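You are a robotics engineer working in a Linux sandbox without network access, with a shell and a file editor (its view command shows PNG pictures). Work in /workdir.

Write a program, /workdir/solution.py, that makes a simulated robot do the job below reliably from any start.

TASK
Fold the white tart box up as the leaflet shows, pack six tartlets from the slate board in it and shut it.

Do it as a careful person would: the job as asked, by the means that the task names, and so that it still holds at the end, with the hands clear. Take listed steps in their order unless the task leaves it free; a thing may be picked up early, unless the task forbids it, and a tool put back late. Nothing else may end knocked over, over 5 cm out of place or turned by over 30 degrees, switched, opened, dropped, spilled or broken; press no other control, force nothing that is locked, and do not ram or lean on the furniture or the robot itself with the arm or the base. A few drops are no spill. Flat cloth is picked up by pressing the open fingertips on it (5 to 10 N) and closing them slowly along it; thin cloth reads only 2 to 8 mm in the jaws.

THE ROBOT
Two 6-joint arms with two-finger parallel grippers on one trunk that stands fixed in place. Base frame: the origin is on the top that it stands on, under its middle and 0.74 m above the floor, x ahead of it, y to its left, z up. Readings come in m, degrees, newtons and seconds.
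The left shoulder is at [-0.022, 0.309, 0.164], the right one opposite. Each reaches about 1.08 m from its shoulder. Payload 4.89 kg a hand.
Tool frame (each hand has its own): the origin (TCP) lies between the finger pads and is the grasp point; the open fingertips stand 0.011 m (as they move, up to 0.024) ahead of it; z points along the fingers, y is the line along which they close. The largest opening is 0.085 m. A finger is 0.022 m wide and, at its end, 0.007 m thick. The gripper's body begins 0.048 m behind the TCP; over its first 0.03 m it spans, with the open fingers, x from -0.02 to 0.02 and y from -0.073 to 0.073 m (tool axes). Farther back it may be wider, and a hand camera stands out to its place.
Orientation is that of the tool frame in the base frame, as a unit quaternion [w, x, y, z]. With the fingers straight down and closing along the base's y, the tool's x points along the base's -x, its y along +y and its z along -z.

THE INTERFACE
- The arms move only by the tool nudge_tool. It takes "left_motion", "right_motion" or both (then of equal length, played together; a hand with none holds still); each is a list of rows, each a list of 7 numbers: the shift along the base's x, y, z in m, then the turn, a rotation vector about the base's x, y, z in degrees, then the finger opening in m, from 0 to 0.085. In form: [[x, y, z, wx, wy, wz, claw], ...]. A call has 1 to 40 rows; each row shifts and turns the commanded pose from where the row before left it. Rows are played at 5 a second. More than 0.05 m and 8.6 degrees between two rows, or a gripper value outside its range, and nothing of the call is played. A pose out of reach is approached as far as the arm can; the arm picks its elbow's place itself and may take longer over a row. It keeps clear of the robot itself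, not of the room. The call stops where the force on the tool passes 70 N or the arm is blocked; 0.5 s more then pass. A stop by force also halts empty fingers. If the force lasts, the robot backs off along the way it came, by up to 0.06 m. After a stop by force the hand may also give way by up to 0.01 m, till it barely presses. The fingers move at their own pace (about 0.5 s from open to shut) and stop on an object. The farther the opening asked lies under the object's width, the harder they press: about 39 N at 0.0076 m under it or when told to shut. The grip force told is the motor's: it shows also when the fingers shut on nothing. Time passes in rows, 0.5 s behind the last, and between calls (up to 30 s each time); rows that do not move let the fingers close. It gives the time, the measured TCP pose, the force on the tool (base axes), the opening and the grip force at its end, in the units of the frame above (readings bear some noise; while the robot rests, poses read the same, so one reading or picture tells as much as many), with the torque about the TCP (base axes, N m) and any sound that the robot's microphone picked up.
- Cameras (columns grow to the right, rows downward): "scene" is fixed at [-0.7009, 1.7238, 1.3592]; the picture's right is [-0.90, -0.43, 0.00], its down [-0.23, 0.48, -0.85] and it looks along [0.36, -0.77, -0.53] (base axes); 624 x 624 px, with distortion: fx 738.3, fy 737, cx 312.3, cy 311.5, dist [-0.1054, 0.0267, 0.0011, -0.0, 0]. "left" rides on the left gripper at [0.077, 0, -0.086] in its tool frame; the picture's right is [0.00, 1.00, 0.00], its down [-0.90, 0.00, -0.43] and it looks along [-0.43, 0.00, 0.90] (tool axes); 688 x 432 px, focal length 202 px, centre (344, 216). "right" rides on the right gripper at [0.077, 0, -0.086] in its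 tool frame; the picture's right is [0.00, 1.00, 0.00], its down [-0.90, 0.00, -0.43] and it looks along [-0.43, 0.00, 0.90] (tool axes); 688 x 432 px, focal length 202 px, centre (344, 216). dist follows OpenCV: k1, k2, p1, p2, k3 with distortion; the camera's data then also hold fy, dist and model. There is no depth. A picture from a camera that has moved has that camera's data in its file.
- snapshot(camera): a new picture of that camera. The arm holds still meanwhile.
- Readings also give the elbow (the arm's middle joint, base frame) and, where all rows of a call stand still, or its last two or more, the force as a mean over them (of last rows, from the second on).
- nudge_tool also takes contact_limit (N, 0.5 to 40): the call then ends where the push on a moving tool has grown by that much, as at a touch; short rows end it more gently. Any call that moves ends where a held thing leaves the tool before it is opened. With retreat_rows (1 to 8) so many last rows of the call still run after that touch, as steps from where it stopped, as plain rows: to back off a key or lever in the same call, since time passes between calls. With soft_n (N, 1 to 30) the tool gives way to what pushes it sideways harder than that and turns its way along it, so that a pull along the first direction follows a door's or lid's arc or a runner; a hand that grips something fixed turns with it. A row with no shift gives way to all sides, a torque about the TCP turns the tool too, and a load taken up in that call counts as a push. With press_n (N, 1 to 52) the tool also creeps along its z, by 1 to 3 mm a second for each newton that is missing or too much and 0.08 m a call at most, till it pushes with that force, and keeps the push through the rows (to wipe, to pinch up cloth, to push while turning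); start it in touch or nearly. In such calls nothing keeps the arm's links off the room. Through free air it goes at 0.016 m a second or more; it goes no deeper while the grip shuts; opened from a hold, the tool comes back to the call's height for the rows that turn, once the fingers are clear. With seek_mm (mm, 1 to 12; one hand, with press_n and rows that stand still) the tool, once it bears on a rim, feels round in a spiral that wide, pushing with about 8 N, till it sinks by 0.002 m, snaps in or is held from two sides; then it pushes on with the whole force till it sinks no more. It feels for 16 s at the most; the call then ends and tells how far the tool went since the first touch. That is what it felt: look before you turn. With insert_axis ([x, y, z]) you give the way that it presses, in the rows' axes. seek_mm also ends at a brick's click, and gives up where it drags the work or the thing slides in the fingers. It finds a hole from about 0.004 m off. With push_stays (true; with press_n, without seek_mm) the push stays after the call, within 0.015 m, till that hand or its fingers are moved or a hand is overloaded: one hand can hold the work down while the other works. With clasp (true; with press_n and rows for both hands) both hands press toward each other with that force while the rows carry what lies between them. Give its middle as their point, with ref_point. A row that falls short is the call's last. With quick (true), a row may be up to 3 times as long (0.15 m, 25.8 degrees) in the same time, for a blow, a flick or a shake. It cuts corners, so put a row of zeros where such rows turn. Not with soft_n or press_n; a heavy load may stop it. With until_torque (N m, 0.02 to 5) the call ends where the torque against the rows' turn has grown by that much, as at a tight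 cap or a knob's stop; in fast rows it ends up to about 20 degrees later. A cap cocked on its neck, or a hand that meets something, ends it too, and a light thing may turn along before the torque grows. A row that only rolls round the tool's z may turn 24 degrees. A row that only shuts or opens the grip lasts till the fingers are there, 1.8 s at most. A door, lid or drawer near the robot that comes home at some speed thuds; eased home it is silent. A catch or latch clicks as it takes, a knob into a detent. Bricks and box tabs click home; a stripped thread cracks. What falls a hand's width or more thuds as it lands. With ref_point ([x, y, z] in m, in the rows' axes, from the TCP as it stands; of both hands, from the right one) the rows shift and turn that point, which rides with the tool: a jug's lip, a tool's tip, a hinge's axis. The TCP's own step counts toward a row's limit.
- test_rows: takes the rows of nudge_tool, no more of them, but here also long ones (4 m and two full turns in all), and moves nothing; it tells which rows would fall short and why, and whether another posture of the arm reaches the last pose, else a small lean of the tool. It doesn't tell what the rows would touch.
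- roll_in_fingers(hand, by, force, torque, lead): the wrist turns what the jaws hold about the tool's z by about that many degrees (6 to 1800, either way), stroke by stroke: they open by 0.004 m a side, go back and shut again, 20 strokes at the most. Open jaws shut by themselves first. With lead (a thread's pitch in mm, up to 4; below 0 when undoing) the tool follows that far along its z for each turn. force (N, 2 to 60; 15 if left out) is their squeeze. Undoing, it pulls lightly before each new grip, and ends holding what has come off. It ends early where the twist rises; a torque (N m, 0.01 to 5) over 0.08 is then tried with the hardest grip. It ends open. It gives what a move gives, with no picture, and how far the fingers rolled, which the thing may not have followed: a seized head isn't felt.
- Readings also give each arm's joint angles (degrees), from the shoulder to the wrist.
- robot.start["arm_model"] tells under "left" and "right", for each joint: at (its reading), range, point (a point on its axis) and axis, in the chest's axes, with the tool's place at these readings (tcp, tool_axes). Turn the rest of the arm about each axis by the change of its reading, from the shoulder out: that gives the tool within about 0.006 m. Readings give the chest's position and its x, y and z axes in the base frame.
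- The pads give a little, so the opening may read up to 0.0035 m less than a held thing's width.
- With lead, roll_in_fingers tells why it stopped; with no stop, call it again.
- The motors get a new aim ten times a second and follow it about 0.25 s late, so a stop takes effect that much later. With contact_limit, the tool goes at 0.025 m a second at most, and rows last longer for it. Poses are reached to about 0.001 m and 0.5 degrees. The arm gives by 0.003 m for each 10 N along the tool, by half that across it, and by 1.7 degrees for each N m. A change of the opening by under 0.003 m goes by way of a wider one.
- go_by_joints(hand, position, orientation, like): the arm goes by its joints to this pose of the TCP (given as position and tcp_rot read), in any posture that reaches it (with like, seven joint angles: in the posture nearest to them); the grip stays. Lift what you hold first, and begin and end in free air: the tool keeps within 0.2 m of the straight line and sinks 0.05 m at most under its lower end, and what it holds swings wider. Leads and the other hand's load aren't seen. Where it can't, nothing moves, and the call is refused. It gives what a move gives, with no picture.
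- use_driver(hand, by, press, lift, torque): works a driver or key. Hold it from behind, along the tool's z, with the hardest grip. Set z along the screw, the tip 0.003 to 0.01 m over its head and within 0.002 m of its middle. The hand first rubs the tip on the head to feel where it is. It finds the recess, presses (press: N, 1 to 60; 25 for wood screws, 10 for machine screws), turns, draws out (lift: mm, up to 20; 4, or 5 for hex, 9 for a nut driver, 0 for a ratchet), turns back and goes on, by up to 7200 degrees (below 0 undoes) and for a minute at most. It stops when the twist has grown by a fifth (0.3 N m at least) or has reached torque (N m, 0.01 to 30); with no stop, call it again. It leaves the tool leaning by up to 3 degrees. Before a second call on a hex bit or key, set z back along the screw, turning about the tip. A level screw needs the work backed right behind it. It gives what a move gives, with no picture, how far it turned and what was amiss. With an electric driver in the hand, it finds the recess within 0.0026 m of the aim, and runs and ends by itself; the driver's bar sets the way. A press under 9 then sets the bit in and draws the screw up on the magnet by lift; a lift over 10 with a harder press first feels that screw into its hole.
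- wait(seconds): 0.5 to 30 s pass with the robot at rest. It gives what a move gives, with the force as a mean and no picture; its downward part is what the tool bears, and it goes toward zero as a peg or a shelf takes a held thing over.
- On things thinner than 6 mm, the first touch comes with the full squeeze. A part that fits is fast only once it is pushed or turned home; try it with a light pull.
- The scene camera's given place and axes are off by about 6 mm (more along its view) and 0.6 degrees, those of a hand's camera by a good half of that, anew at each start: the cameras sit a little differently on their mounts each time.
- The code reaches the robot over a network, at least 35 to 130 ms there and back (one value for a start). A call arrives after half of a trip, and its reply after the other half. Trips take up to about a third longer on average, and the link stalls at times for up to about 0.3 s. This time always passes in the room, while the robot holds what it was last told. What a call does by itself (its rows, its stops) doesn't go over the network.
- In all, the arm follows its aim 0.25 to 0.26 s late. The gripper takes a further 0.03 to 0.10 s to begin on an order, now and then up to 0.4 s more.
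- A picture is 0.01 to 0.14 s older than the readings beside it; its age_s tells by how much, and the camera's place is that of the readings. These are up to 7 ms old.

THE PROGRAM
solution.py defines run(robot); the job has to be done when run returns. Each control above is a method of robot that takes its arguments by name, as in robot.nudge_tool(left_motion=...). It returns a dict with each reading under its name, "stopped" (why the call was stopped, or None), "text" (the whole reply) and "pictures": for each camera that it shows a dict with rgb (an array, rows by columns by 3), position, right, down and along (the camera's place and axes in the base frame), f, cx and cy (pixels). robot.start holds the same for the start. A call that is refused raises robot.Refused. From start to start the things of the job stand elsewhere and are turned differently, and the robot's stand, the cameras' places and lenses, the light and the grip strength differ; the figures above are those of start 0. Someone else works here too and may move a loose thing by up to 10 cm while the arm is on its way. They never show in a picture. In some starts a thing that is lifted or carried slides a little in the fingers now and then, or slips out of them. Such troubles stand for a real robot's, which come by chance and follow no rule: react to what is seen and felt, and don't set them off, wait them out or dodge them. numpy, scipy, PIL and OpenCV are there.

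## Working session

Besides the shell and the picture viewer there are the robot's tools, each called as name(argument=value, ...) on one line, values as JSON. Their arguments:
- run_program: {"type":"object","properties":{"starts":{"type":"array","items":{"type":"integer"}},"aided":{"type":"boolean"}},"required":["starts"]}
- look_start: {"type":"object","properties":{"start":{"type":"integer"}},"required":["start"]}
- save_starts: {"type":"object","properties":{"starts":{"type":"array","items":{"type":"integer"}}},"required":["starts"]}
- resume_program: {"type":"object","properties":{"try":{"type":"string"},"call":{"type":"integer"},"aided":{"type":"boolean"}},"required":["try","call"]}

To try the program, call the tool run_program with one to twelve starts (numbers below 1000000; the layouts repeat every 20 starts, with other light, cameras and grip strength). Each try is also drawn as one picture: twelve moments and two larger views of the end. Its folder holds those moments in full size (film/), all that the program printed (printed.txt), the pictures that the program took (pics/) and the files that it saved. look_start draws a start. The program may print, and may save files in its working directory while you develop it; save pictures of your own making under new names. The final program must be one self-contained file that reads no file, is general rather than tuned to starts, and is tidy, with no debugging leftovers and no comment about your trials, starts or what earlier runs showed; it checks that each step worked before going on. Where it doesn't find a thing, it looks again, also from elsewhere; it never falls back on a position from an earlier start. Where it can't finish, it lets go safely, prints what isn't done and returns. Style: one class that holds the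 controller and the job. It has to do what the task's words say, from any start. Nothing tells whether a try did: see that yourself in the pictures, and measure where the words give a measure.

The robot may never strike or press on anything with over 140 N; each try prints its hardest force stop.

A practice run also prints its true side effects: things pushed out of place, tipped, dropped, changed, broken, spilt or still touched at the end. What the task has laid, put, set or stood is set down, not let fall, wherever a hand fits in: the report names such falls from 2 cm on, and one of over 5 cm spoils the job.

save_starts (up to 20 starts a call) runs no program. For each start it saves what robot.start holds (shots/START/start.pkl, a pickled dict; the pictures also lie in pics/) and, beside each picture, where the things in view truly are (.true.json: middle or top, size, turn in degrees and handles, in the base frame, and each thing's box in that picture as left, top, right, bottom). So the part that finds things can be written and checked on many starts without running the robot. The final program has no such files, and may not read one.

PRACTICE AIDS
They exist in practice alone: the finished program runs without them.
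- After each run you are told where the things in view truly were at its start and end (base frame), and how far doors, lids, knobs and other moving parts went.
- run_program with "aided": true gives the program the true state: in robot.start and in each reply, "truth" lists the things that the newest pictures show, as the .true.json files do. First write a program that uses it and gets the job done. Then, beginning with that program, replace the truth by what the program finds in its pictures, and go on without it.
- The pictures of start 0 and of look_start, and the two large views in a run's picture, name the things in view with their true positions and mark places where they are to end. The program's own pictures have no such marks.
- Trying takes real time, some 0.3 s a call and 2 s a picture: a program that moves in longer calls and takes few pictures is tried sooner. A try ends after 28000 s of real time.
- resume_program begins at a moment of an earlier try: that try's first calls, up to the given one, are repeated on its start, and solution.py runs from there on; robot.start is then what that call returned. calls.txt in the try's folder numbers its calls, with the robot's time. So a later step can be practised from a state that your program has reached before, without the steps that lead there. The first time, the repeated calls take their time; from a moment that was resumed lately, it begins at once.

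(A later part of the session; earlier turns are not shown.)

View /tmp/a.png

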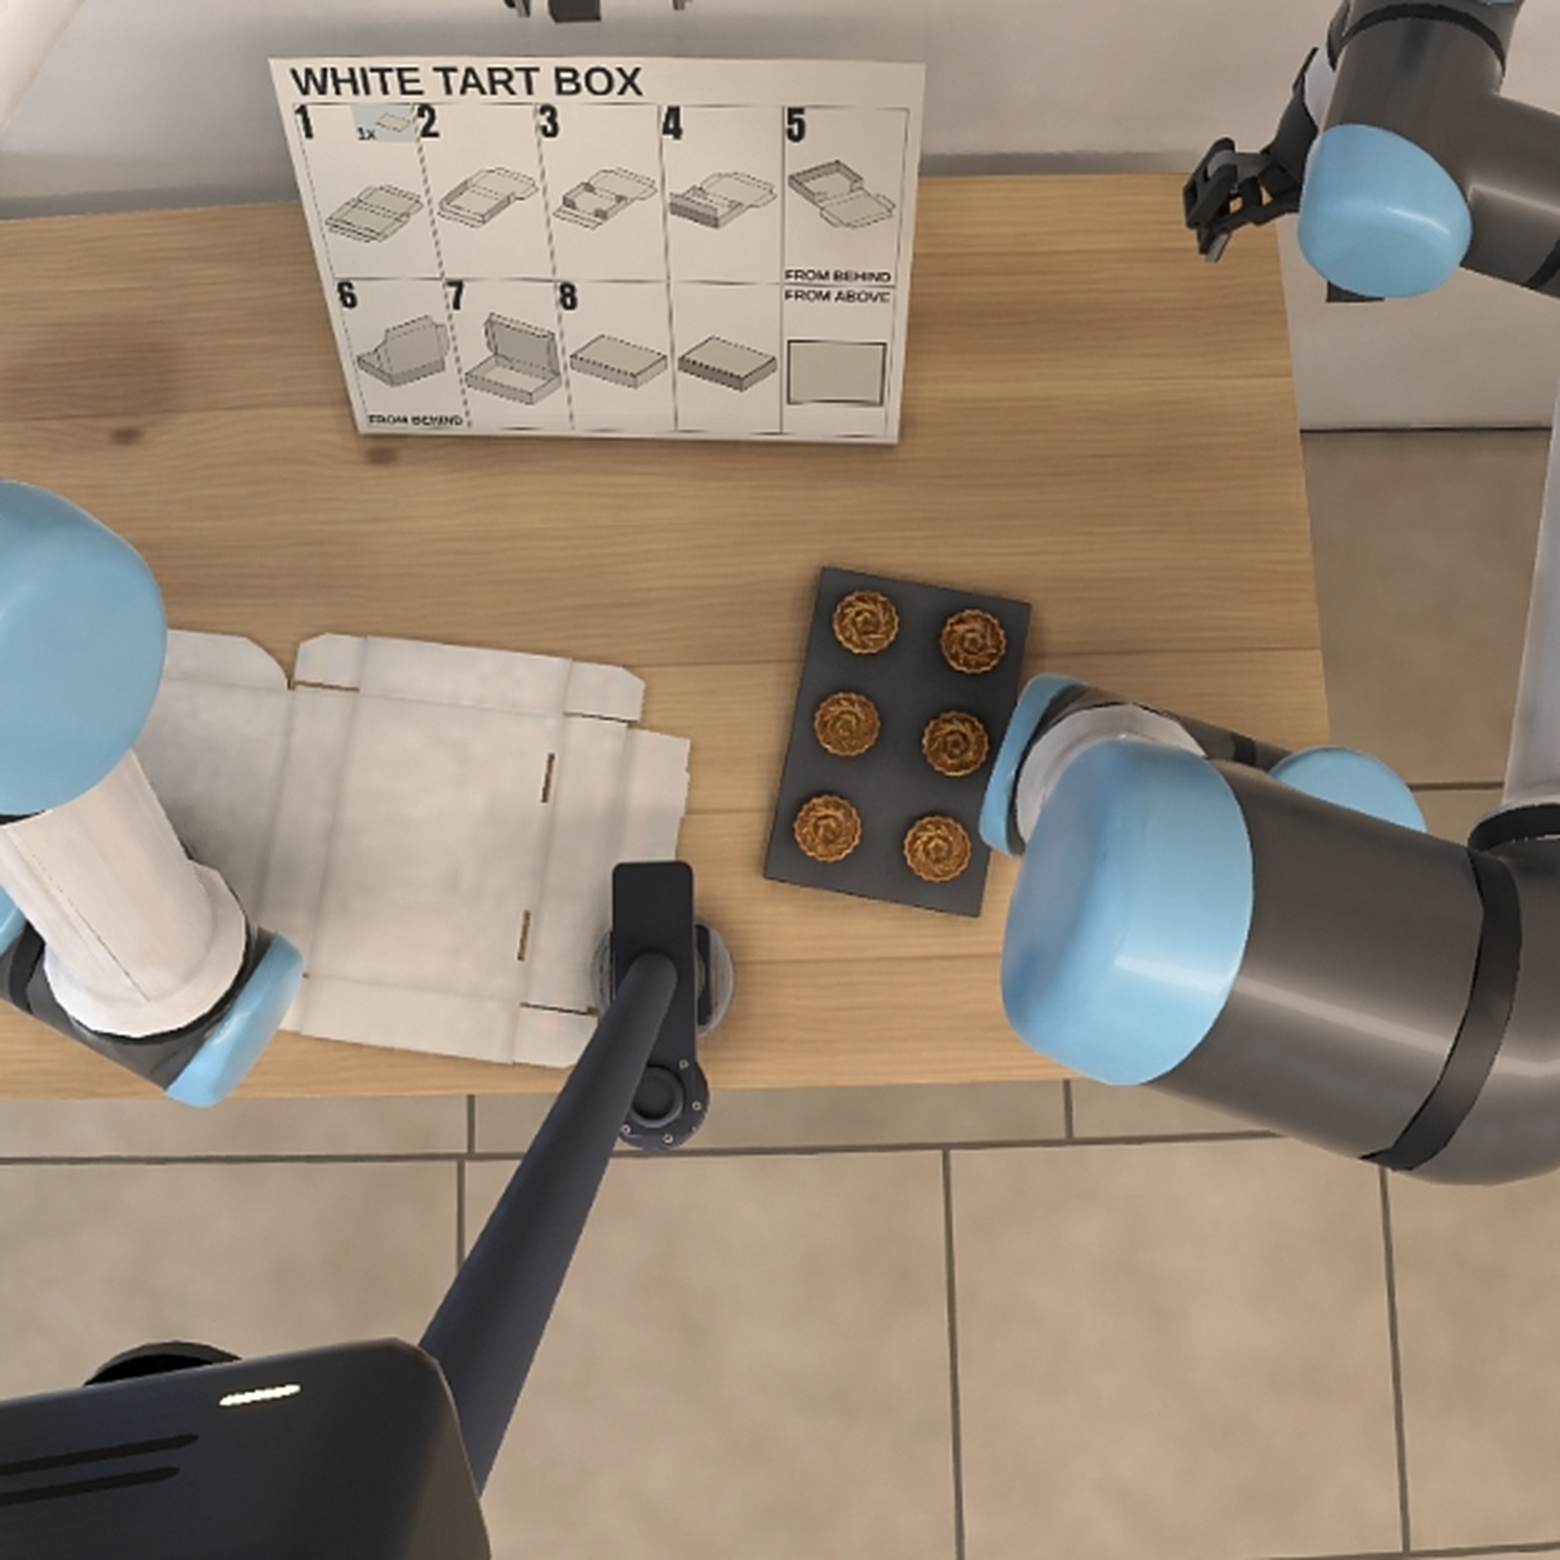

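View /tmp/b.png

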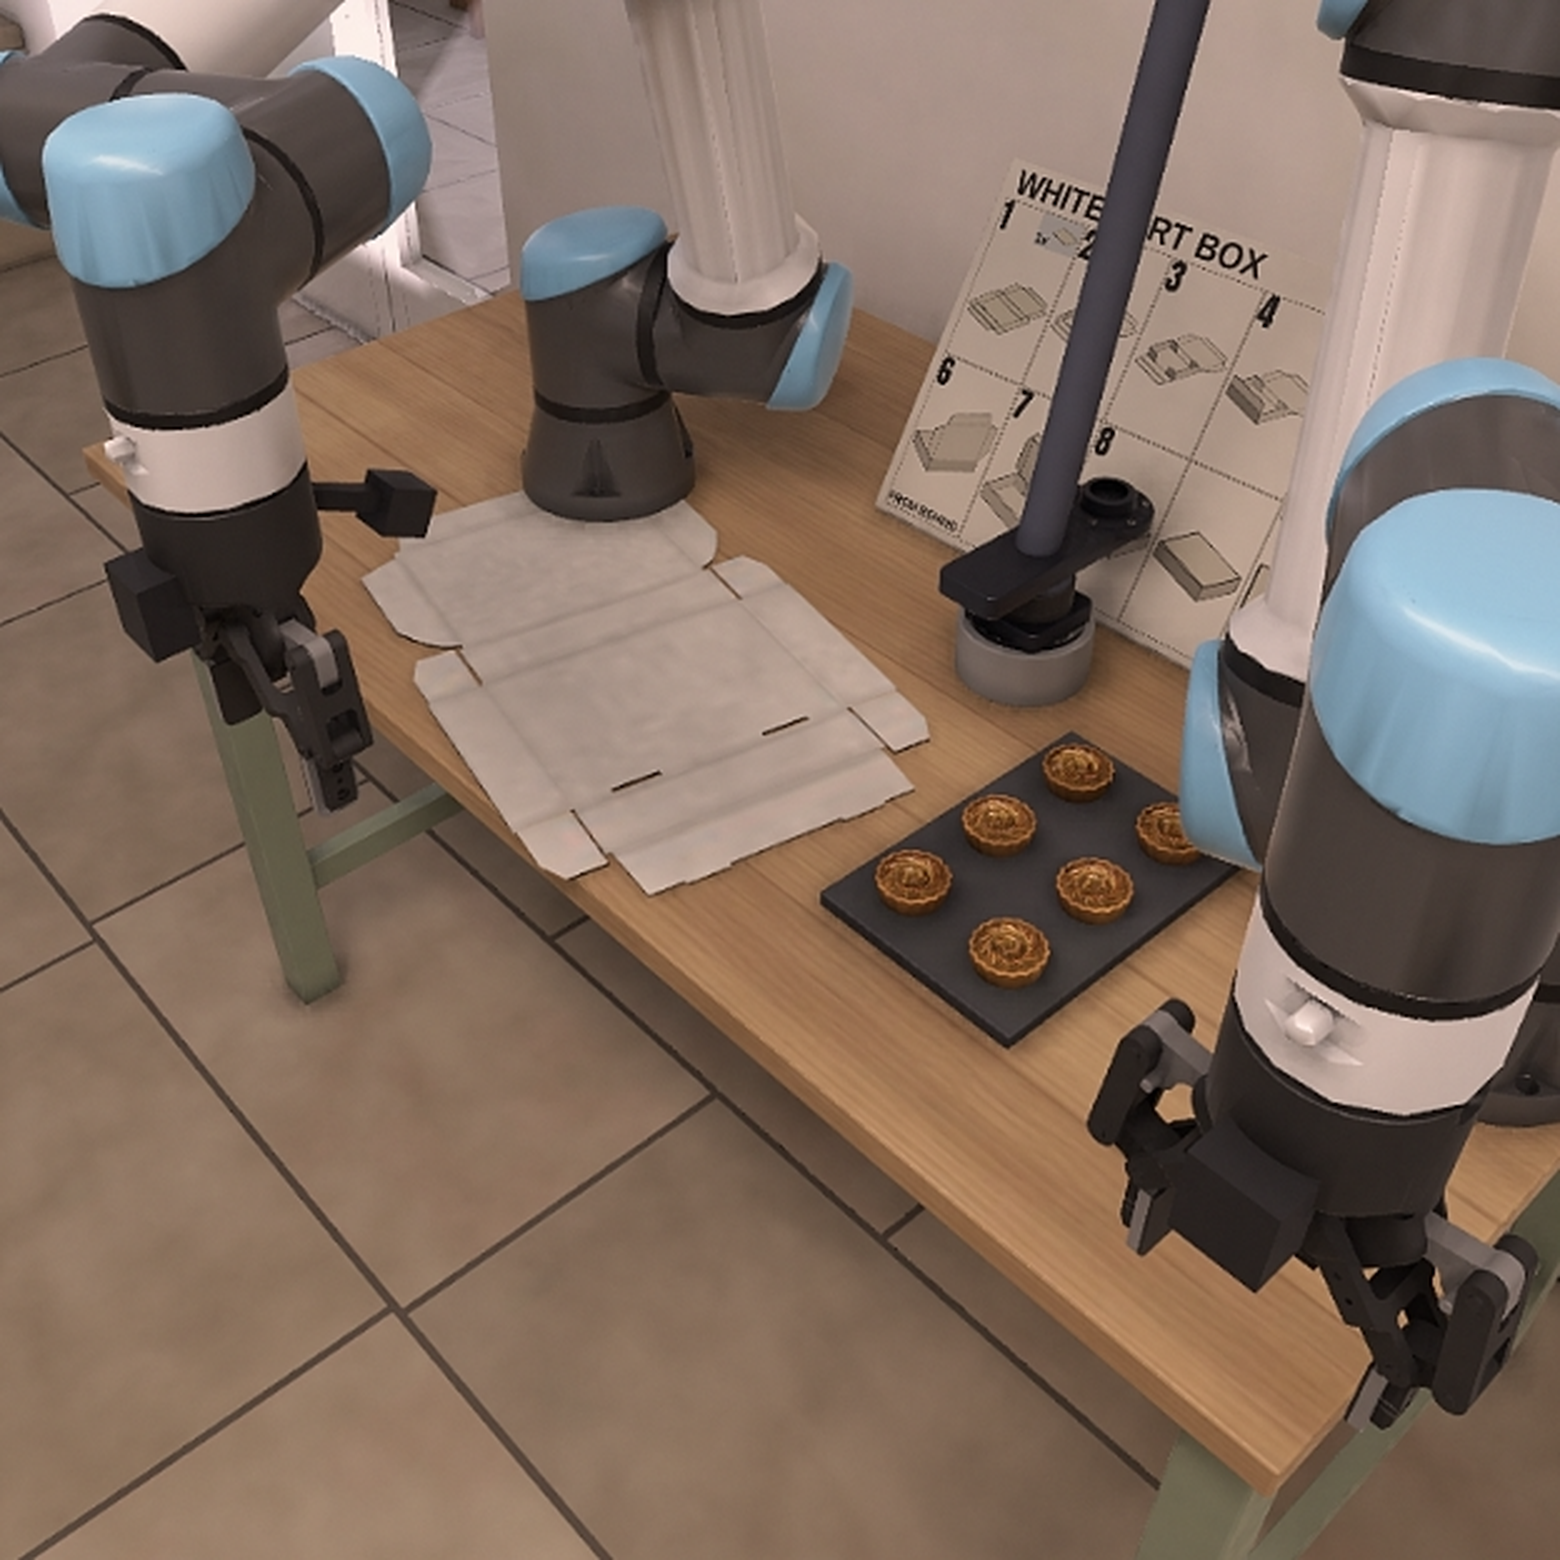

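```bash
cd /workdir; python3 -c "import mujoco" ; python3 -c "import matplotlib"; python3 --version; which gcc g++ cc; python3 -c "
import pickle,numpy as np
for i in (0,5,18):
    d=pickle.load(open(f'shots/{i}/start.pkl','rb'))
    print(d['left_joint angles'],d['right_joint angles'],d['left_tcp_rot'],d['right_tcp_rot'])
    for h in ('left','right'):
        m=d['arm_model'][h]
        P=np.array(m['point']);print(h,np.round([np.linalg.norm(P[k+1]-P[k]) for k in range(6)],4), np.linalg.norm(P[6]-m['tcp']))
"
```

```text
Python 3.13.15
[36.4, 30.7, 0.0, 63.2, 93.9, 90.0, 36.4] [-39.1, -9.3, 0.0, 101.9, 92.7, 90.1, -39.2] [0.0, 0.0, 1.0, 0.0] [0.0, -0.001, 1.0, -0.001]
left [0.138  0.     0.4448 0.392  0.1271 0.1414] 0.14200000000000002
right [0.138  0.     0.4448 0.392  0.1269 0.1415] 0.1420003521122395
[-23.2, -13.0, 0.0, 105.8, 92.8, 90.0, -23.2] [41.5, 8.6, 0.0, 87.4, 96.1, 90.0, 41.6] [0.0, 0.0, 1.0, 0.0] [0.0, 0.001, 1.0, 0.0]
left [0.138  0.     0.4448 0.3919 0.127  0.1414] 0.1421
right [0.138  0.     0.4447 0.392  0.127  0.1414] 0.14200003521126325
[27.8, 20.0, 0.0, 67.9, 87.8, 90.0, 27.8] [-19.8, -17.7, 0.0, 119.9, 102.2, 90.0, -19.8] [0.0, 0.0, 1.0, 0.0] [0.0, 0.0, 1.0, 0.0]
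left [0.138  0.     0.4447 0.3921 0.127  0.1414] 0.142
right [0.138  0.     0.4448 0.392  0.127  0.1414] 0.14200000000000002Traceback (most recent call last):
  File "<string>", line 1, in <module>
    import matplotlib
ModuleNotFoundError: No module named 'matplotlib'
which: no gcc in (/usr/local/sbin:/usr/local/bin:/usr/sbin:/usr/bin:/sbin:/bin)
which: no g++ in (/usr/local/sbin:/usr/local/bin:/usr/sbin:/usr/bin:/sbin:/bin)
which: no cc in (/usr/local/sbin:/usr/local/bin:/usr/sbin:/usr/bin:/sbin:/bin)
```

```bash
mkdir -p /workdir/dev; cd /workdir; cat > dev/lib.py <<'EOF'
import numpy as np, pickle, json, time
from scipy.spatial.transform import Rotation as Rot
from PIL import Image
np.set_printoptions(precision=4, suppress=True, linewidth=160)

def unit(v):
    v=np.asarray(v,float); return v/np.linalg.norm(v)
def rot(axis,deg):
    return Rot.from_rotvec(unit(axis)*np.radians(deg)).as_matrix()
def frame(z,y):
    z=unit(z); y=np.asarray(y,float); y=unit(y-z*(y@z)); return np.column_stack([np.cross(y,z),y,z])
def frame_zx(z,x):
    z=unit(z); x=np.asarray(x,float); x=unit(x-z*(x@z)); return np.column_stack([x,np.cross(z,x),z])
def q2R(q): return Rot.from_quat([q[1],q[2],q[3],q[0]]).as_matrix()
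def R2q(R):
    q=Rot.from_matrix(R).as_quat(); return [float(q[3]),float(q[0]),float(q[1]),float(q[2])]

class Dev:
    def __init__(s,robot):
        s.r=robot; s.last=robot.start; s.cmd={}; s.grip={}; s.n=0
        for h in('left','right'):
            s.cmd[h]=s.pose(h); s.grip[h]=min(0.085,max(0,s.last[h+'_grip_width']))
    def pose(s,h):
        return np.array(s.last[h+'_position'],float), q2R(s.last[h+'_tcp_rot'])
    def show(s,tag=''):
        r=s.last
        print(f"[{tag}] t={r.get('time_s')} stopped={r.get('stopped')}")
        for h in('left','right'):
            if h+'_position' in r:
                print('   ',h,r[h+'_position'],'F',r.get(h+'_ft_force'),'w',r.get(h+'_grip_width'),'gf',r.get(h+'_gripper_force'),'q',r.get(h+'_joint angles'))
    def rows(s,h,wps,step=0.04,ang=7.5):
        p,R=s.cmd[h]; g=s.grip[h]; out=[]
        for wp in wps:
            p2,R2,g2=wp[:3]
            p2=p if p2 is None else np.asarray(p2,float); R2=R if R2 is None else R2; g2=g if g2 is None else g2
            w=np.degrees(Rot.from_matrix(R2@R.T).as_rotvec()); d=p2-p
            n=wp[3] if len(wp)>3 else 1
            n=max(n,int(np.ceil(np.linalg.norm(d)/step)),int(np.ceil(np.linalg.norm(w)/ang)))
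            for k in range(n): out.append([*map(float,d/n),*map(float,w/n),float(g+(g2-g)*(k+1)/n)])
            p,R,g=p2,R2,g2
        return out,(p,R),g
    def move(s,h,wps,step=0.04,ang=7.5,**kw):
        rows,end,g=s.rows(h,wps,step,ang)
        for i in range(0,len(rows),40):
            s.last=s.r.nudge_tool(**{h+'_motion':rows[i:i+40]},**kw); s.n+=1
            if s.last['stopped']:
                s.cmd[h]=s.pose(h); s.grip[h]=g; return s.last
        s.cmd[h]=end; s.grip[h]=g
        return s.last
    def joints(s,h,p,R,like=None):
        kw={} if like is None else {'like':[float(v) for v in like]}
        s.last=s.r.go_by_joints(hand=h,position=[float(v) for v in p],orientation=R2q(R),**kw); s.n+=1
        s.cmd[h]=s.pose(h); return s.last
    def snap(s,cam,name=None):
        r=s.r.snapshot(camera=cam); s.n+=1
        pic=r['pictures'][cam]
        if name:
            Image.fromarray(pic['rgb']).save(name+'.png')
            pickle.dump(r,open(name+'.pkl','wb'))
        return r
EOF
cat > solution.py <<'EOF'
import sys,os
sys.path.insert(0,'/workdir/dev')
from lib import *
def run(robot):
    print(os.getcwd())
    d=Dev(robot)
    print(robot.start.keys())
    for t in robot.start['truth']: print(t)
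    # leaflet close-up (start 18): camera looks along +x and down
    look=unit([np.cos(np.radians(25)),0,-np.sin(np.radians(25))])
    z=rot([0,1,0],25.4)@look
    print(look,z)
    t0=time.time()
    R=frame([0.0,0,-1],[0,1,0])
    r=d.move('left',[([0.25,0.15,0.35],R,0.085)])
    print(r['text'], r.keys(), r['pictures'].keys(), time.time()-t0)
    r=d.snap('left','top'); print(r['text'], time.time()-t0)
    for t in r['truth']: print(t)
    R=rot([0,1,0],-40)@R
    for y in (0.14,0.02,-0.1):
        d.move('left',[([0.41,y,0.19],R,0.085)]); d.show()
        d.snap('left',f'leaf{y}')
    print(robot.test_rows(left_motion=[[0,0,0.1,0,0,0,0.085]]))
EOF
```

```text
(no output)
```

run_program(starts=[18], aided=true)

```text
start 18: the program ran to its end; ended at 8 s after 9 calls; force stops 0; side effects: none; picture: runs/002_start18/film.png
truly, at the start (base frame, m): white tart box middle [0.103, 0.169, 0.002], turned -9.0 degrees; tartlet middle [0.104, -0.119, 0.021], turned -47.0 degrees; white tart box inside top [0.103, 0.171, 0.003], turned -9.0 degrees; tartlet middle [0.163, -0.214, 0.021], turned 172.0 degrees; tartlet middle [0.18, -0.136, 0.021], turned -141.0 degrees; tartlet middle [0.087, -0.197, 0.021], turned -94.0 degrees; tartlet middle [0.256, -0.152, 0.021], turned 125.0 degrees; tartlet middle [0.24, -0.23, 0.021], turned 78.0 degrees; tart box leaflet middle [0.512, 0.021, 0.133], turned -93.0 degrees; slate board middle [0.172, -0.175, 0.006], turned 78.0 degrees
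truly, at the end (base frame, m): white tart box middle [0.103, 0.169, 0.002], turned -9.0 degrees; tartlet middle [0.104, -0.119, 0.021], turned -47.0 degrees; white tart box inside top [0.103, 0.171, 0.003], turned -9.0 degrees; tartlet middle [0.163, -0.214, 0.021], turned 172.0 degrees; tartlet middle [0.18, -0.136, 0.021], turned -141.0 degrees; tartlet middle [0.087, -0.197, 0.021], turned -94.0 degrees; tartlet middle [0.256, -0.152, 0.021], turned 125.0 degrees; tartlet middle [0.24, -0.23, 0.021], turned 78.0 degrees; tart box leaflet middle [0.512, 0.021, 0.133], turned -93.0 degrees; white tart box right front ear middle [0.215, 0.045, 0.002], turned to -0.0 degrees (shut 90.0, open 0.0); slate board middle [0.172, -0.175, 0.006], turned 78.0 degrees; white tart box right side middle [0.231, 0.15, 0.002], turned to 0.0 degrees (shut 90.0, open 0.0); white tart box inner wall middle [0.08, 0.016, 0.002], turned to 0.0 degrees (shut 90.0, open 0.0); white tart box wall top middle [0.084, 0.041, 0.002], turned to -0.0 degrees (shut 90.0, open 0.0); white tart box front wall middle [0.088, 0.066, 0.002], turned to -0.0 degrees (shut 90.0, open 0.0); white tart box right back ear middle [0.246, 0.253, 0.002], turned to 0.0 degrees (shut 90.0, open 0.0)
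truly, parts that move: white tart box right side turns from 90 (shut) to 0 (open) degrees: 0 at the start, 0 to 0 on the way, 0 at the end; white tart box right back ear turns from 90 (shut) to 0 (open) degrees: 0 at the start, 0 to 0 on the way, 0 at the end; white tart box right front ear turns from 90 (shut) to 0 (open) degrees: -0 at the start, -0 to -0 on the way, -0 at the end; white tart box back wall turns from 90 (shut) to 0 (open) degrees: -0 at the start, -0 to -0 on the way, -0 at the end; white tart box front wall turns from 90 (shut) to 0 (open) degrees: -0 at the start, -0 to -0 on the way, -0 at the end; white tart box wall top turns from 90 (shut) to 0 (open) degrees: -0 at the start, -0 to -0 on the way, -0 at the end; white tart box right lid wing turns from 90 (shut) to 0 (open) degrees: 0 at the start, 0 to 0 on the way, 0 at the end; white tart box inner wall turns from 90 (shut) to 0 (open) degrees: 0 at the start, 0 to 0 on the way, 0 at the end
0.0, 0.003]}, {'name': 'tartlet', 'centre': [0.104, -0.119, 0.021], 'size': [0.048, 0.047, 0.018], 'yaw': -47.0, 'tilt': 0, 'foot_top_z': [0.012, 0.03]}, {'name': 'white tart box inside', 'top': [0.103, 0.171, 0.003], 'size': [0.186, 0.126], 'yaw': -9.0}, {'name': 'tartlet', 'centre': [0.163, -0.214, 0.021], 'size': [0.048, 0.047, 0.018], 'yaw': 172.0, 'tilt': 0, 'foot_top_z': [0.012, 0.03]}, {'name': 'tartlet', 'centre': [0.18, -0.136, 0.021], 'size': [0.048, 0.047, 0.018], 'yaw': -141.0, 'tilt': 0, 'foot_top_z': [0.012, 0.03]}, {'name': 'tartlet', 'centre': [0.087, -0.197, 0.021], 'size': [0.048, 0.047, 0.018], 'yaw': -94.0, 'tilt': 0, 'foot_top_z': [0.012, 0.03]}, {'name': 'tartlet', 'centre': [0.256, -0.152, 0.021], 'size': [0.048, 0.047, 0.018], 'yaw': 125.0, 'tilt': 0, 'foot_top_z': [0.012, 0.03]},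 {'name': 'tartlet', 'centre': [0.24, -0.23, 0.021], 'size': [0.048, 0.047, 0.018], 'yaw': 78.0, 'tilt': 0, 'foot_top_z': [0.012, 0.03]}, {'name': 'tart box leaflet', 'centre': [0.512, 0.021, 0.133], 'size': [0.42, 0.193, 0.265], 'yaw': -93.0, 'tilt': 0, 'foot_top_z': [0.0, 0.265]}, {'name': 'white tart box right front ear', 'centre': [0.215, 0.045, 0.002], 'handles': [[0.207, 0.023, 0.002]], 'moves': 'turns', 'axis': [-0.99, 0.15, 0.0], 'pivot': [0.22, 0.073, 0.002], 'now': -0.0, 'shut_open': [90.0, 0.0]}, {'name': 'slate board', 'centre': [0.172, -0.175, 0.006], 'size': [0.16, 0.24, 0.012], 'yaw': 78.0, 'tilt': 0, 'foot_top_z': [0.0, 0.012]}, {'name': 'white tart box right side', 'centre': [0.231, 0.15, 0.002], 'moves': 'turns', 'axis': [-0.15, -0.99, 0.0], 'pivot': [0.209, 0.154, 0.002], 'now': 0.0, 'shut_open': [90.0, 0.0]}, {'name': 'white tart box inner wall', 'centre': [0.08, 0.016, 0.002], 'handles': [[0.078, 0.002, 0.002]], 'moves': 'turns', 'axis': [-0.99, 0.15, 0.0], 'pivot': [0.083, 0.038, 0.002], 'now': 0.0, 'shut_open': [90.0, 0.0]}, {'name': 'white tart box wall top', 'centre': [0.084, 0.041, 0.002], 'moves': 'turns', 'axis': [-0.99, 0.15, 0.0], 'pivot': [0.084, 0.044, 0.002], 'now': -0.0, 'shut_open': [90.0, 0.0]}, {'name': 'white tart box front wall', 'centre': [0.088, 0.066, 0.002], 'moves': 'turns', 'axis': [-0.99, 0.15, 0.0], 'pivot': [0.091, 0.089, 0.002], 'now': -0.0, 'shut_open': [90.0, 0.0]}, {'name': 'white tart box right back ear', 'centre': [0.246, 0.253, 0.002], 'handles': [[0.245, 0.272, 0.002]], 'moves': 'turns', 'axis': [0.99, -0.15, 0.0], 'pivot': [0.243, 0.227, 0.002], 'now': 0.0, 'shut_open': [90.0, 0.0]}], 'pictures': {}}
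```

```bash
cd /workdir; ls -R runs/002_start18 | head -50; cat runs/002_start18/calls.txt; cut -c1-600 runs/002_start18/printed.txt | head -120
```

```text
runs/002_start18:
calls.txt
film
film.png
leaf-0.1.pkl
leaf-0.1.png
leaf0.02.pkl
leaf0.02.png
leaf0.14.pkl
leaf0.14.png
pics
printed.txt
solution.py
top.pkl
top.png

runs/002_start18/film:
00_0s.png
01_0s.png
02_0s.png
03_6s.png
04_6s.png
05_6s.png
06_6s.png
07_6s.png
08_6s.png
09_8s.png
10_8s.png
11_8s.png

runs/002_start18/pics:
000_left.json
000_left.png
000_right.json
000_right.png
000_scene.json
000_scene.png
002_left.json
002_left.png
004_left.json
004_left.png
007_left.json
007_left.png
009_left.json
009_left.png
1 2.6 s nudge_tool
2 2.7 s snapshot
3 4.7 s nudge_tool
4 4.8 s snapshot
5 6.3 s nudge_tool
6 6.5 s snapshot
7 8.0 s nudge_tool
8 8.1 s snapshot
9 8.3 s test_rows
/workdir/runs/002_start18
dict_keys(['stopped', 'text', 'time_s', 'left_position', 'left_tcp_rot', 'left_ft_force', 'left_wrist_torque', 'left_grip_width', 'left_gripper_force', 'left_joint angles', 'left_elbow', 'right_position', 'right_tcp_rot', 'right_ft_force', 'right_wrist_torque', 'right_grip_width', 'right_gripper_force', 'right_joint angles', 'right_elbow', 'chest position', 'chest axes', 'truth', 'pictures', 'arm_model'])
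{'name': 'white tart box', 'centre': [0.103, 0.169, 0.002], 'size': [0.213, 0.163, 0.003], 'yaw': -9.0, 'tilt': 0, 'foot_top_z': [0.0, 0.003]}
{'name': 'tartlet', 'centre': [0.104, -0.119, 0.021], 'size': [0.048, 0.047, 0.018], 'yaw': -47.0, 'tilt': 0, 'foot_top_z': [0.012, 0.03]}
{'name': 'white tart box inside', 'top': [0.103, 0.171, 0.003], 'size': [0.186, 0.126], 'yaw': -9.0}
{'name': 'tartlet', 'centre': [0.163, -0.214, 0.021], 'size': [0.048, 0.047, 0.018], 'yaw': 172.0, 'tilt': 0, 'foot_top_z': [0.012, 0.03]}
{'name': 'tartlet', 'centre': [0.18, -0.136, 0.021], 'size': [0.048, 0.047, 0.018], 'yaw': -141.0, 'tilt': 0, 'foot_top_z': [0.012, 0.03]}
{'name': 'tartlet', 'centre': [0.087, -0.197, 0.021], 'size': [0.048, 0.047, 0.018], 'yaw': -94.0, 'tilt': 0, 'foot_top_z': [0.012, 0.03]}
{'name': 'tartlet', 'centre': [0.256, -0.152, 0.021], 'size': [0.048, 0.047, 0.018], 'yaw': 125.0, 'tilt': 0, 'foot_top_z': [0.012, 0.03]}
{'name': 'tartlet', 'centre': [0.24, -0.23, 0.021], 'size': [0.048, 0.047, 0.018], 'yaw': 78.0, 'tilt': 0, 'foot_top_z': [0.012, 0.03]}
{'name': 'tart box leaflet', 'centre': [0.512, 0.021, 0.133], 'size': [0.42, 0.193, 0.265], 'yaw': -93.0, 'tilt': 0, 'foot_top_z': [0.0, 0.265]}
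{'name': 'slate board', 'centre': [0.172, -0.175, 0.006], 'size': [0.16, 0.24, 0.012], 'yaw': 78.0, 'tilt': 0, 'foot_top_z': [0.0, 0.012]}
[ 0.9063  0.     -0.4226] [ 0.6374  0.     -0.7705]
time_s: 2.6
left_position: [0.2486, 0.1515, 0.3497]
left_tcp_rot: [0.001, 0.0, 1.0, 0.0]
left_ft_force: [0.2, 0.2, -0.5]
left_wrist_torque: [0.01, -0.02, -0.04]
left_grip_width: 0.085
left_gripper_force: 0.1
left_joint angles: [30.8, -26.5, 0.0, 109.6, 83.2, 90.0, 30.8]
left_elbow: [-0.1108, 0.5106, 0.5437]
right_position: [0.4385, -0.414, 0.2443]
right_tcp_rot: [0.0, 0.0, 1.0, 0.0]
right_ft_force: [-0.5, 0.0, -0.6]
right_wrist_torque: [-0.03, 0.01, 0.01]
right_grip_width: 0.0849
right_gripper_force: 0.0
right_joint angles: [-19.8, -17.7, 0.0, 119.9, 102.2, 90.0, -19.8]
right_elbow: [-0.0619, -0.3692, 0.5703]
left joints allow a turn about the tool's z of: [200.0, -140.0]
chest position: [0.0, 0.0, 0.1642]
chest axes: [[1.0, 0.0001, 0.0], [-0.0001, 1.0, 0.0], [0.0, 0.0, 1.0]] dict_keys(['stopped', 'text', 'time_s', 'left_position', 'left_tcp_rot', 'left_ft_force', 'left_wrist_torque', 'left_grip_width', 'left_gripper_force', 'left_joint angles', 'left_elbow', 'right_position', 'right_tcp_rot', 'right_ft_force', 'right_wrist_torque', 'right_grip_width', 'right_gripper_force', 'right_joint angles', 'right_elbow', "left joints allow a turn about the tool's z of", 'chest position', 'chest axes', 'truth', 'pictures']) dict_keys([]) 1.5321645736694336
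taken 3.581794261932373
{'name': 'white tart box', 'centre': [0.103, 0.169, 0.002], 'size': [0.213, 0.163, 0.003], 'yaw': -9.0, 'tilt': 0, 'foot_top_z': [0.0, 0.003]}
{'name': 'tartlet', 'centre': [0.104, -0.119, 0.021], 'size': [0.048, 0.047, 0.018], 'yaw': -47.0, 'tilt': 0, 'foot_top_z': [0.012, 0.03]}
{'name': 'white tart box inside', 'top': [0.103, 0.171, 0.003], 'size': [0.186, 0.126], 'yaw': -9.0}
{'name': 'tartlet', 'centre': [0.163, -0.214, 0.021], 'size': [0.048, 0.047, 0.018], 'yaw': 172.0, 'tilt': 0, 'foot_top_z': [0.012, 0.03]}
{'name': 'tartlet', 'centre': [0.18, -0.136, 0.021], 'size': [0.048, 0.047, 0.018], 'yaw': -141.0, 'tilt': 0, 'foot_top_z': [0.012, 0.03]}
{'name': 'tartlet', 'centre': [0.087, -0.197, 0.021], 'size': [0.048, 0.047, 0.018], 'yaw': -94.0, 'tilt': 0, 'foot_top_z': [0.012, 0.03]}
{'name': 'tartlet', 'centre': [0.256, -0.152, 0.021], 'size': [0.048, 0.047, 0.018], 'yaw': 125.0, 'tilt': 0, 'foot_top_z': [0.012, 0.03]}
{'name': 'tartlet', 'centre': [0.24, -0.23, 0.021], 'size': [0.048, 0.047, 0.018], 'yaw': 78.0, 'tilt': 0, 'foot_top_z': [0.012, 0.03]}
{'name': 'white tart box right side', 'centre': [0.231, 0.15, 0.002], 'moves': 'turns', 'axis': [-0.15, -0.99, 0.0], 'pivot': [0.209, 0.154, 0.002], 'now': 0.0, 'shut_open': [90.0, 0.0]}
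{'name': 'white tart box right back ear', 'centre': [0.246, 0.253, 0.002], 'handles': [[0.245, 0.272, 0.002]], 'moves': 'turns', 'axis': [0.99, -0.15, 0.0], 'pivot': [0.243, 0.227, 0.002], 'now': 0.0, 'shut_open': [90.0, 0.0]}
{'name': 'white tart box right front ear', 'centre': [0.215, 0.045, 0.002], 'handles': [[0.207, 0.023, 0.002]], 'moves': 'turns', 'axis': [-0.99, 0.15, 0.0], 'pivot': [0.22, 0.073, 0.002], 'now': -0.0, 'shut_open': [90.0, 0.0]}
{'name': 'white tart box back wall', 'centre': [0.119, 0.273, 0.002], 'moves': 'turns', 'axis': [0.99, -0.15, 0.0], 'pivot': [0.115, 0.25, 0.002], 'now': -0.0, 'shut_open': [90.0, 0.0]}
{'name': 'tart box leaflet', 'centre': [0.512, 0.021, 0.133], 'size': [0.42, 0.193, 0.265], 'yaw': -93.0, 'tilt': 0, 'foot_top_z': [0.0, 0.265]}
{'name': 'white tart box front wall', 'centre': [0.088, 0.066, 0.002], 'moves': 'turns', 'axis': [-0.99, 0.15, 0.0], 'pivot': [0.091, 0.089, 0.002], 'now': -0.0, 'shut_open': [90.0, 0.0]}
{'name': 'white tart box wall top', 'centre': [0.084, 0.041, 0.002], 'moves': 'turns', 'axis': [-0.99, 0.15, 0.0], 'pivot': [0.084, 0.044, 0.002], 'now': -0.0, 'shut_open': [90.0, 0.0]}
{'name': 'white tart box right lid wing', 'centre': [0.252, 0.356, 0.002], 'handles': [[0.265, 0.364, 0.002]], 'moves': 'turns', 'axis': [-0.15, -0.99, 0.0], 'pivot': [0.234, 0.355, 0.002], 'now': 0.0, 'shut_open': [90.0, 0.0]}
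[] t=4.7 stopped=None
    left [0.4098, 0.1398, 0.1891] F [0.2, 0.1, 0.3] w 0.085 gf 0.1 q [32.2, -7.2, 0.0, 140.3, 168.1, 110.1, 26.1]
    right [0.4384, -0.4141, 0.2443] F [0.1, 0.7, 0.4] w 0.0849 gf 0.1 q [-19.8, -17.7, 0.0, 119.9, 102.2, 90.0, -19.8]
[] t=6.3 stopped=None
    left [0.4094, 0.0198, 0.1896] F [0.9, 0.5, 0.0] w 0.085 gf 0.0 q [46.7, 6.2, 0.0, 125.6, 161.5, 118.1, 39.4]
    right [0.4384, -0.4142, 0.2443] F [-0.4, -0.3, 0.0] w 0.0849 gf 0.0 q [-19.8, -17.7, 0.0, 119.9, 102.2, 90.0, -19.8]
[] t=8.0 stopped=None
    left [0.4094, -0.1001, 0.1887] F [-0.1, -0.9, -1.2] w 0.085 gf 0.2 q [55.7, 18.6, 0.0, 108.3, 151.9, 122.2, 48.6]
    right [0.4384, -0.4141, 0.2443] F [0.0, -0.2, -0.9] w 0.0849 gf 0.2 q [-19.8, -17.7, 0.0, 119.9, 102.2, 90.0, -19.8]
{'stopped': None, 'text': 'every row is in reach', 'every row is in reach': '', 'truth': [{'name': 'white tart box', 'centre': [0.103, 0.169, 0.002], 'size': [0.213, 0.163, 0.003], 'yaw': -9.0, 'tilt': 0, 'foot_top_z': [0.0, 0.003]}, {'name': 'tartlet', 'centre': [0.104, -0.119, 0.021], 'size': [0.048, 0.047, 0.018], 'yaw': -47.0, 'tilt': 0, 'foot_top_z': [0.012, 0.03]}, {'name': 'white tart box inside', 'top': [0.103, 0.171, 0.003], 'size': [0.186, 0.126], 'yaw': -9.0}, {'name': 'tartlet', 'centre': [0.163, -0.214, 0.021], 'size': [0.048, 0.047, 0.018], 'yaw': 172.0, 'tilt': 0, 'foot_top_z': 
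```

```bash
cd /workdir/runs/002_start18; python3 -c "
from PIL import Image
ims=[Image.open(f).rotate(180) for f in ('leaf0.14.png','leaf0.02.png','leaf-0.1.png','top.png')]
W=Image.new('RGB',(688*2,432*2))
for i,im in enumerate(ims): W.paste(im,((i%2)*688,(i//2)*432))
W.resize((688*3,432*3),Image.LANCZOS).save('/tmp/a.png')"
```

```text
(no output)
```

View /tmp/a.png

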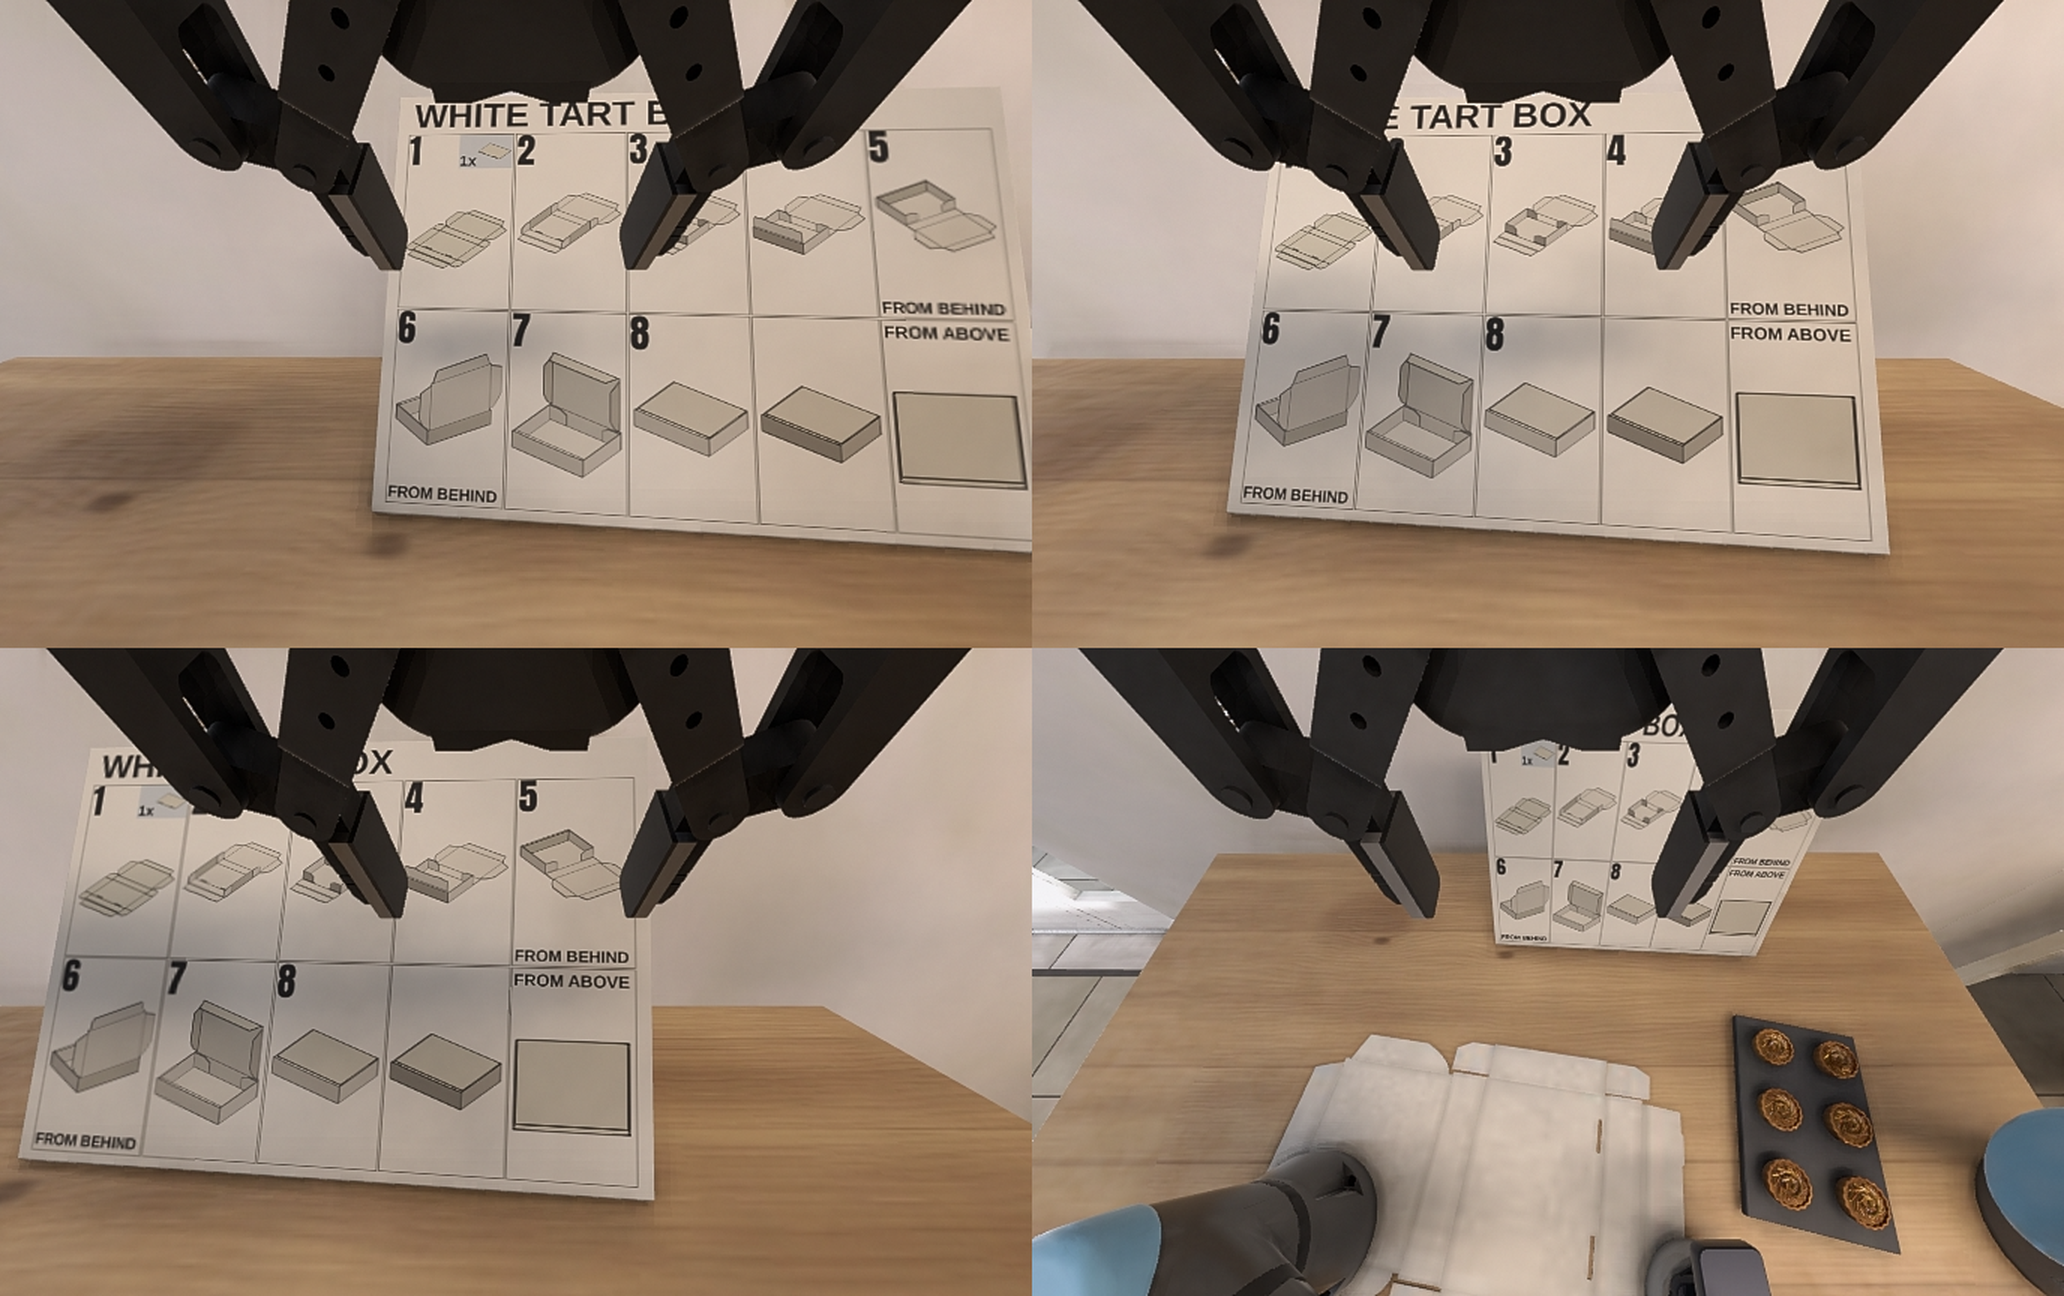

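View /workdir/runs/002_start18/film.png

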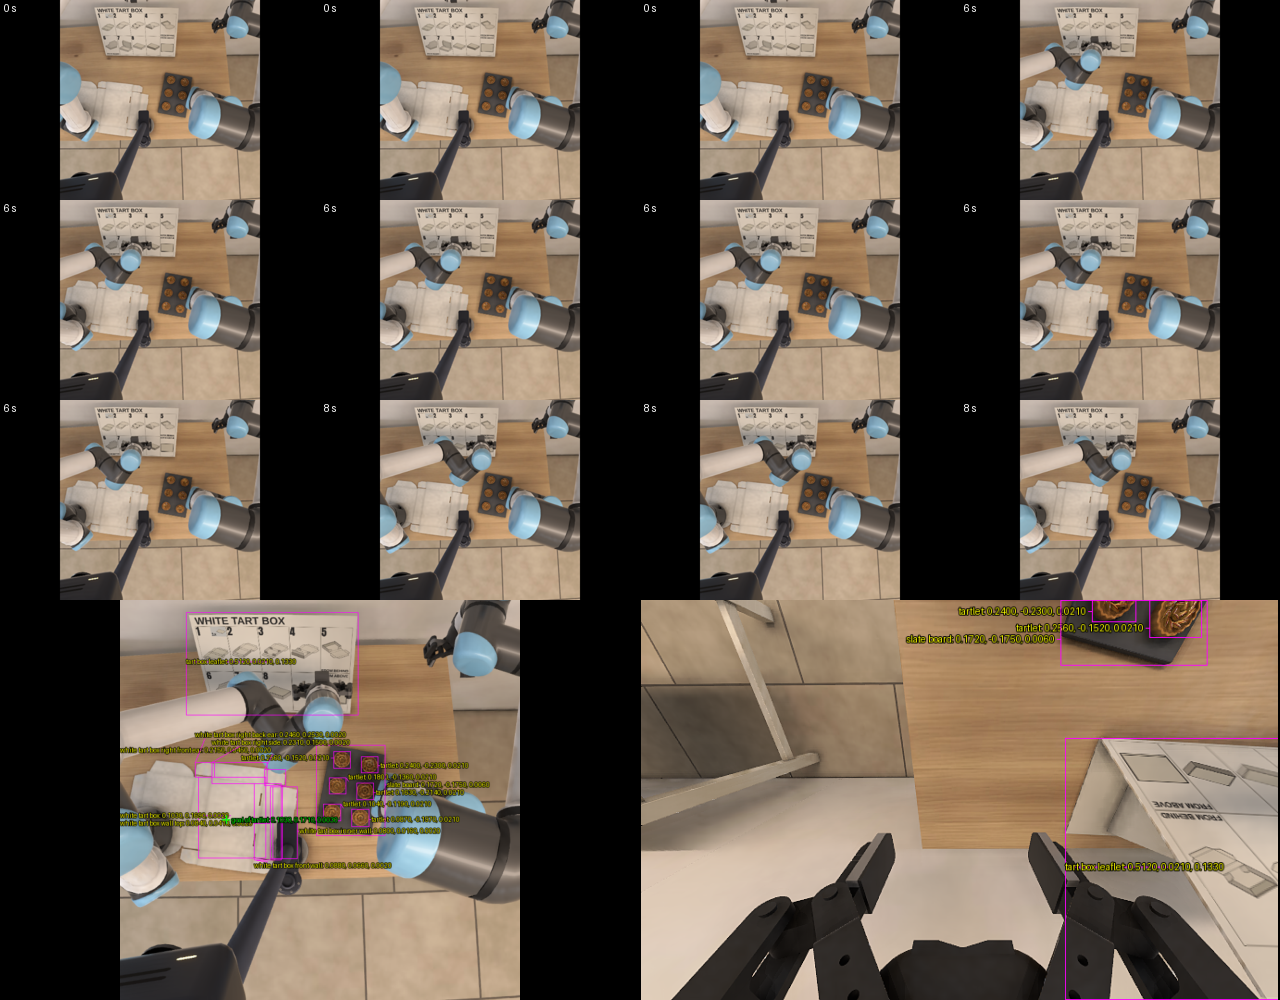

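```bash
cd /workdir/runs/002_start18; python3 -c "
from PIL import Image
a=Image.open('leaf0.14.png').rotate(180); b=Image.open('leaf0.02.png').rotate(180)
c=[(a,(340,110)),(b,(300,110)),(a,(495,110)),(a,(580,105)),(a,(258,222)),(a,(335,230)),(a,(418,232)),(a,(590,245))]
W=Image.new('RGB',(4*450,2*450))
for i,(im,(x,y)) in enumerate(c): W.paste(im.crop((x,y,x+92,y+92)).resize((450,450),Image.BICUBIC),((i%4)*450,(i//4)*450))
W.save('/tmp/a.png')"
```

```text
(no output)
```

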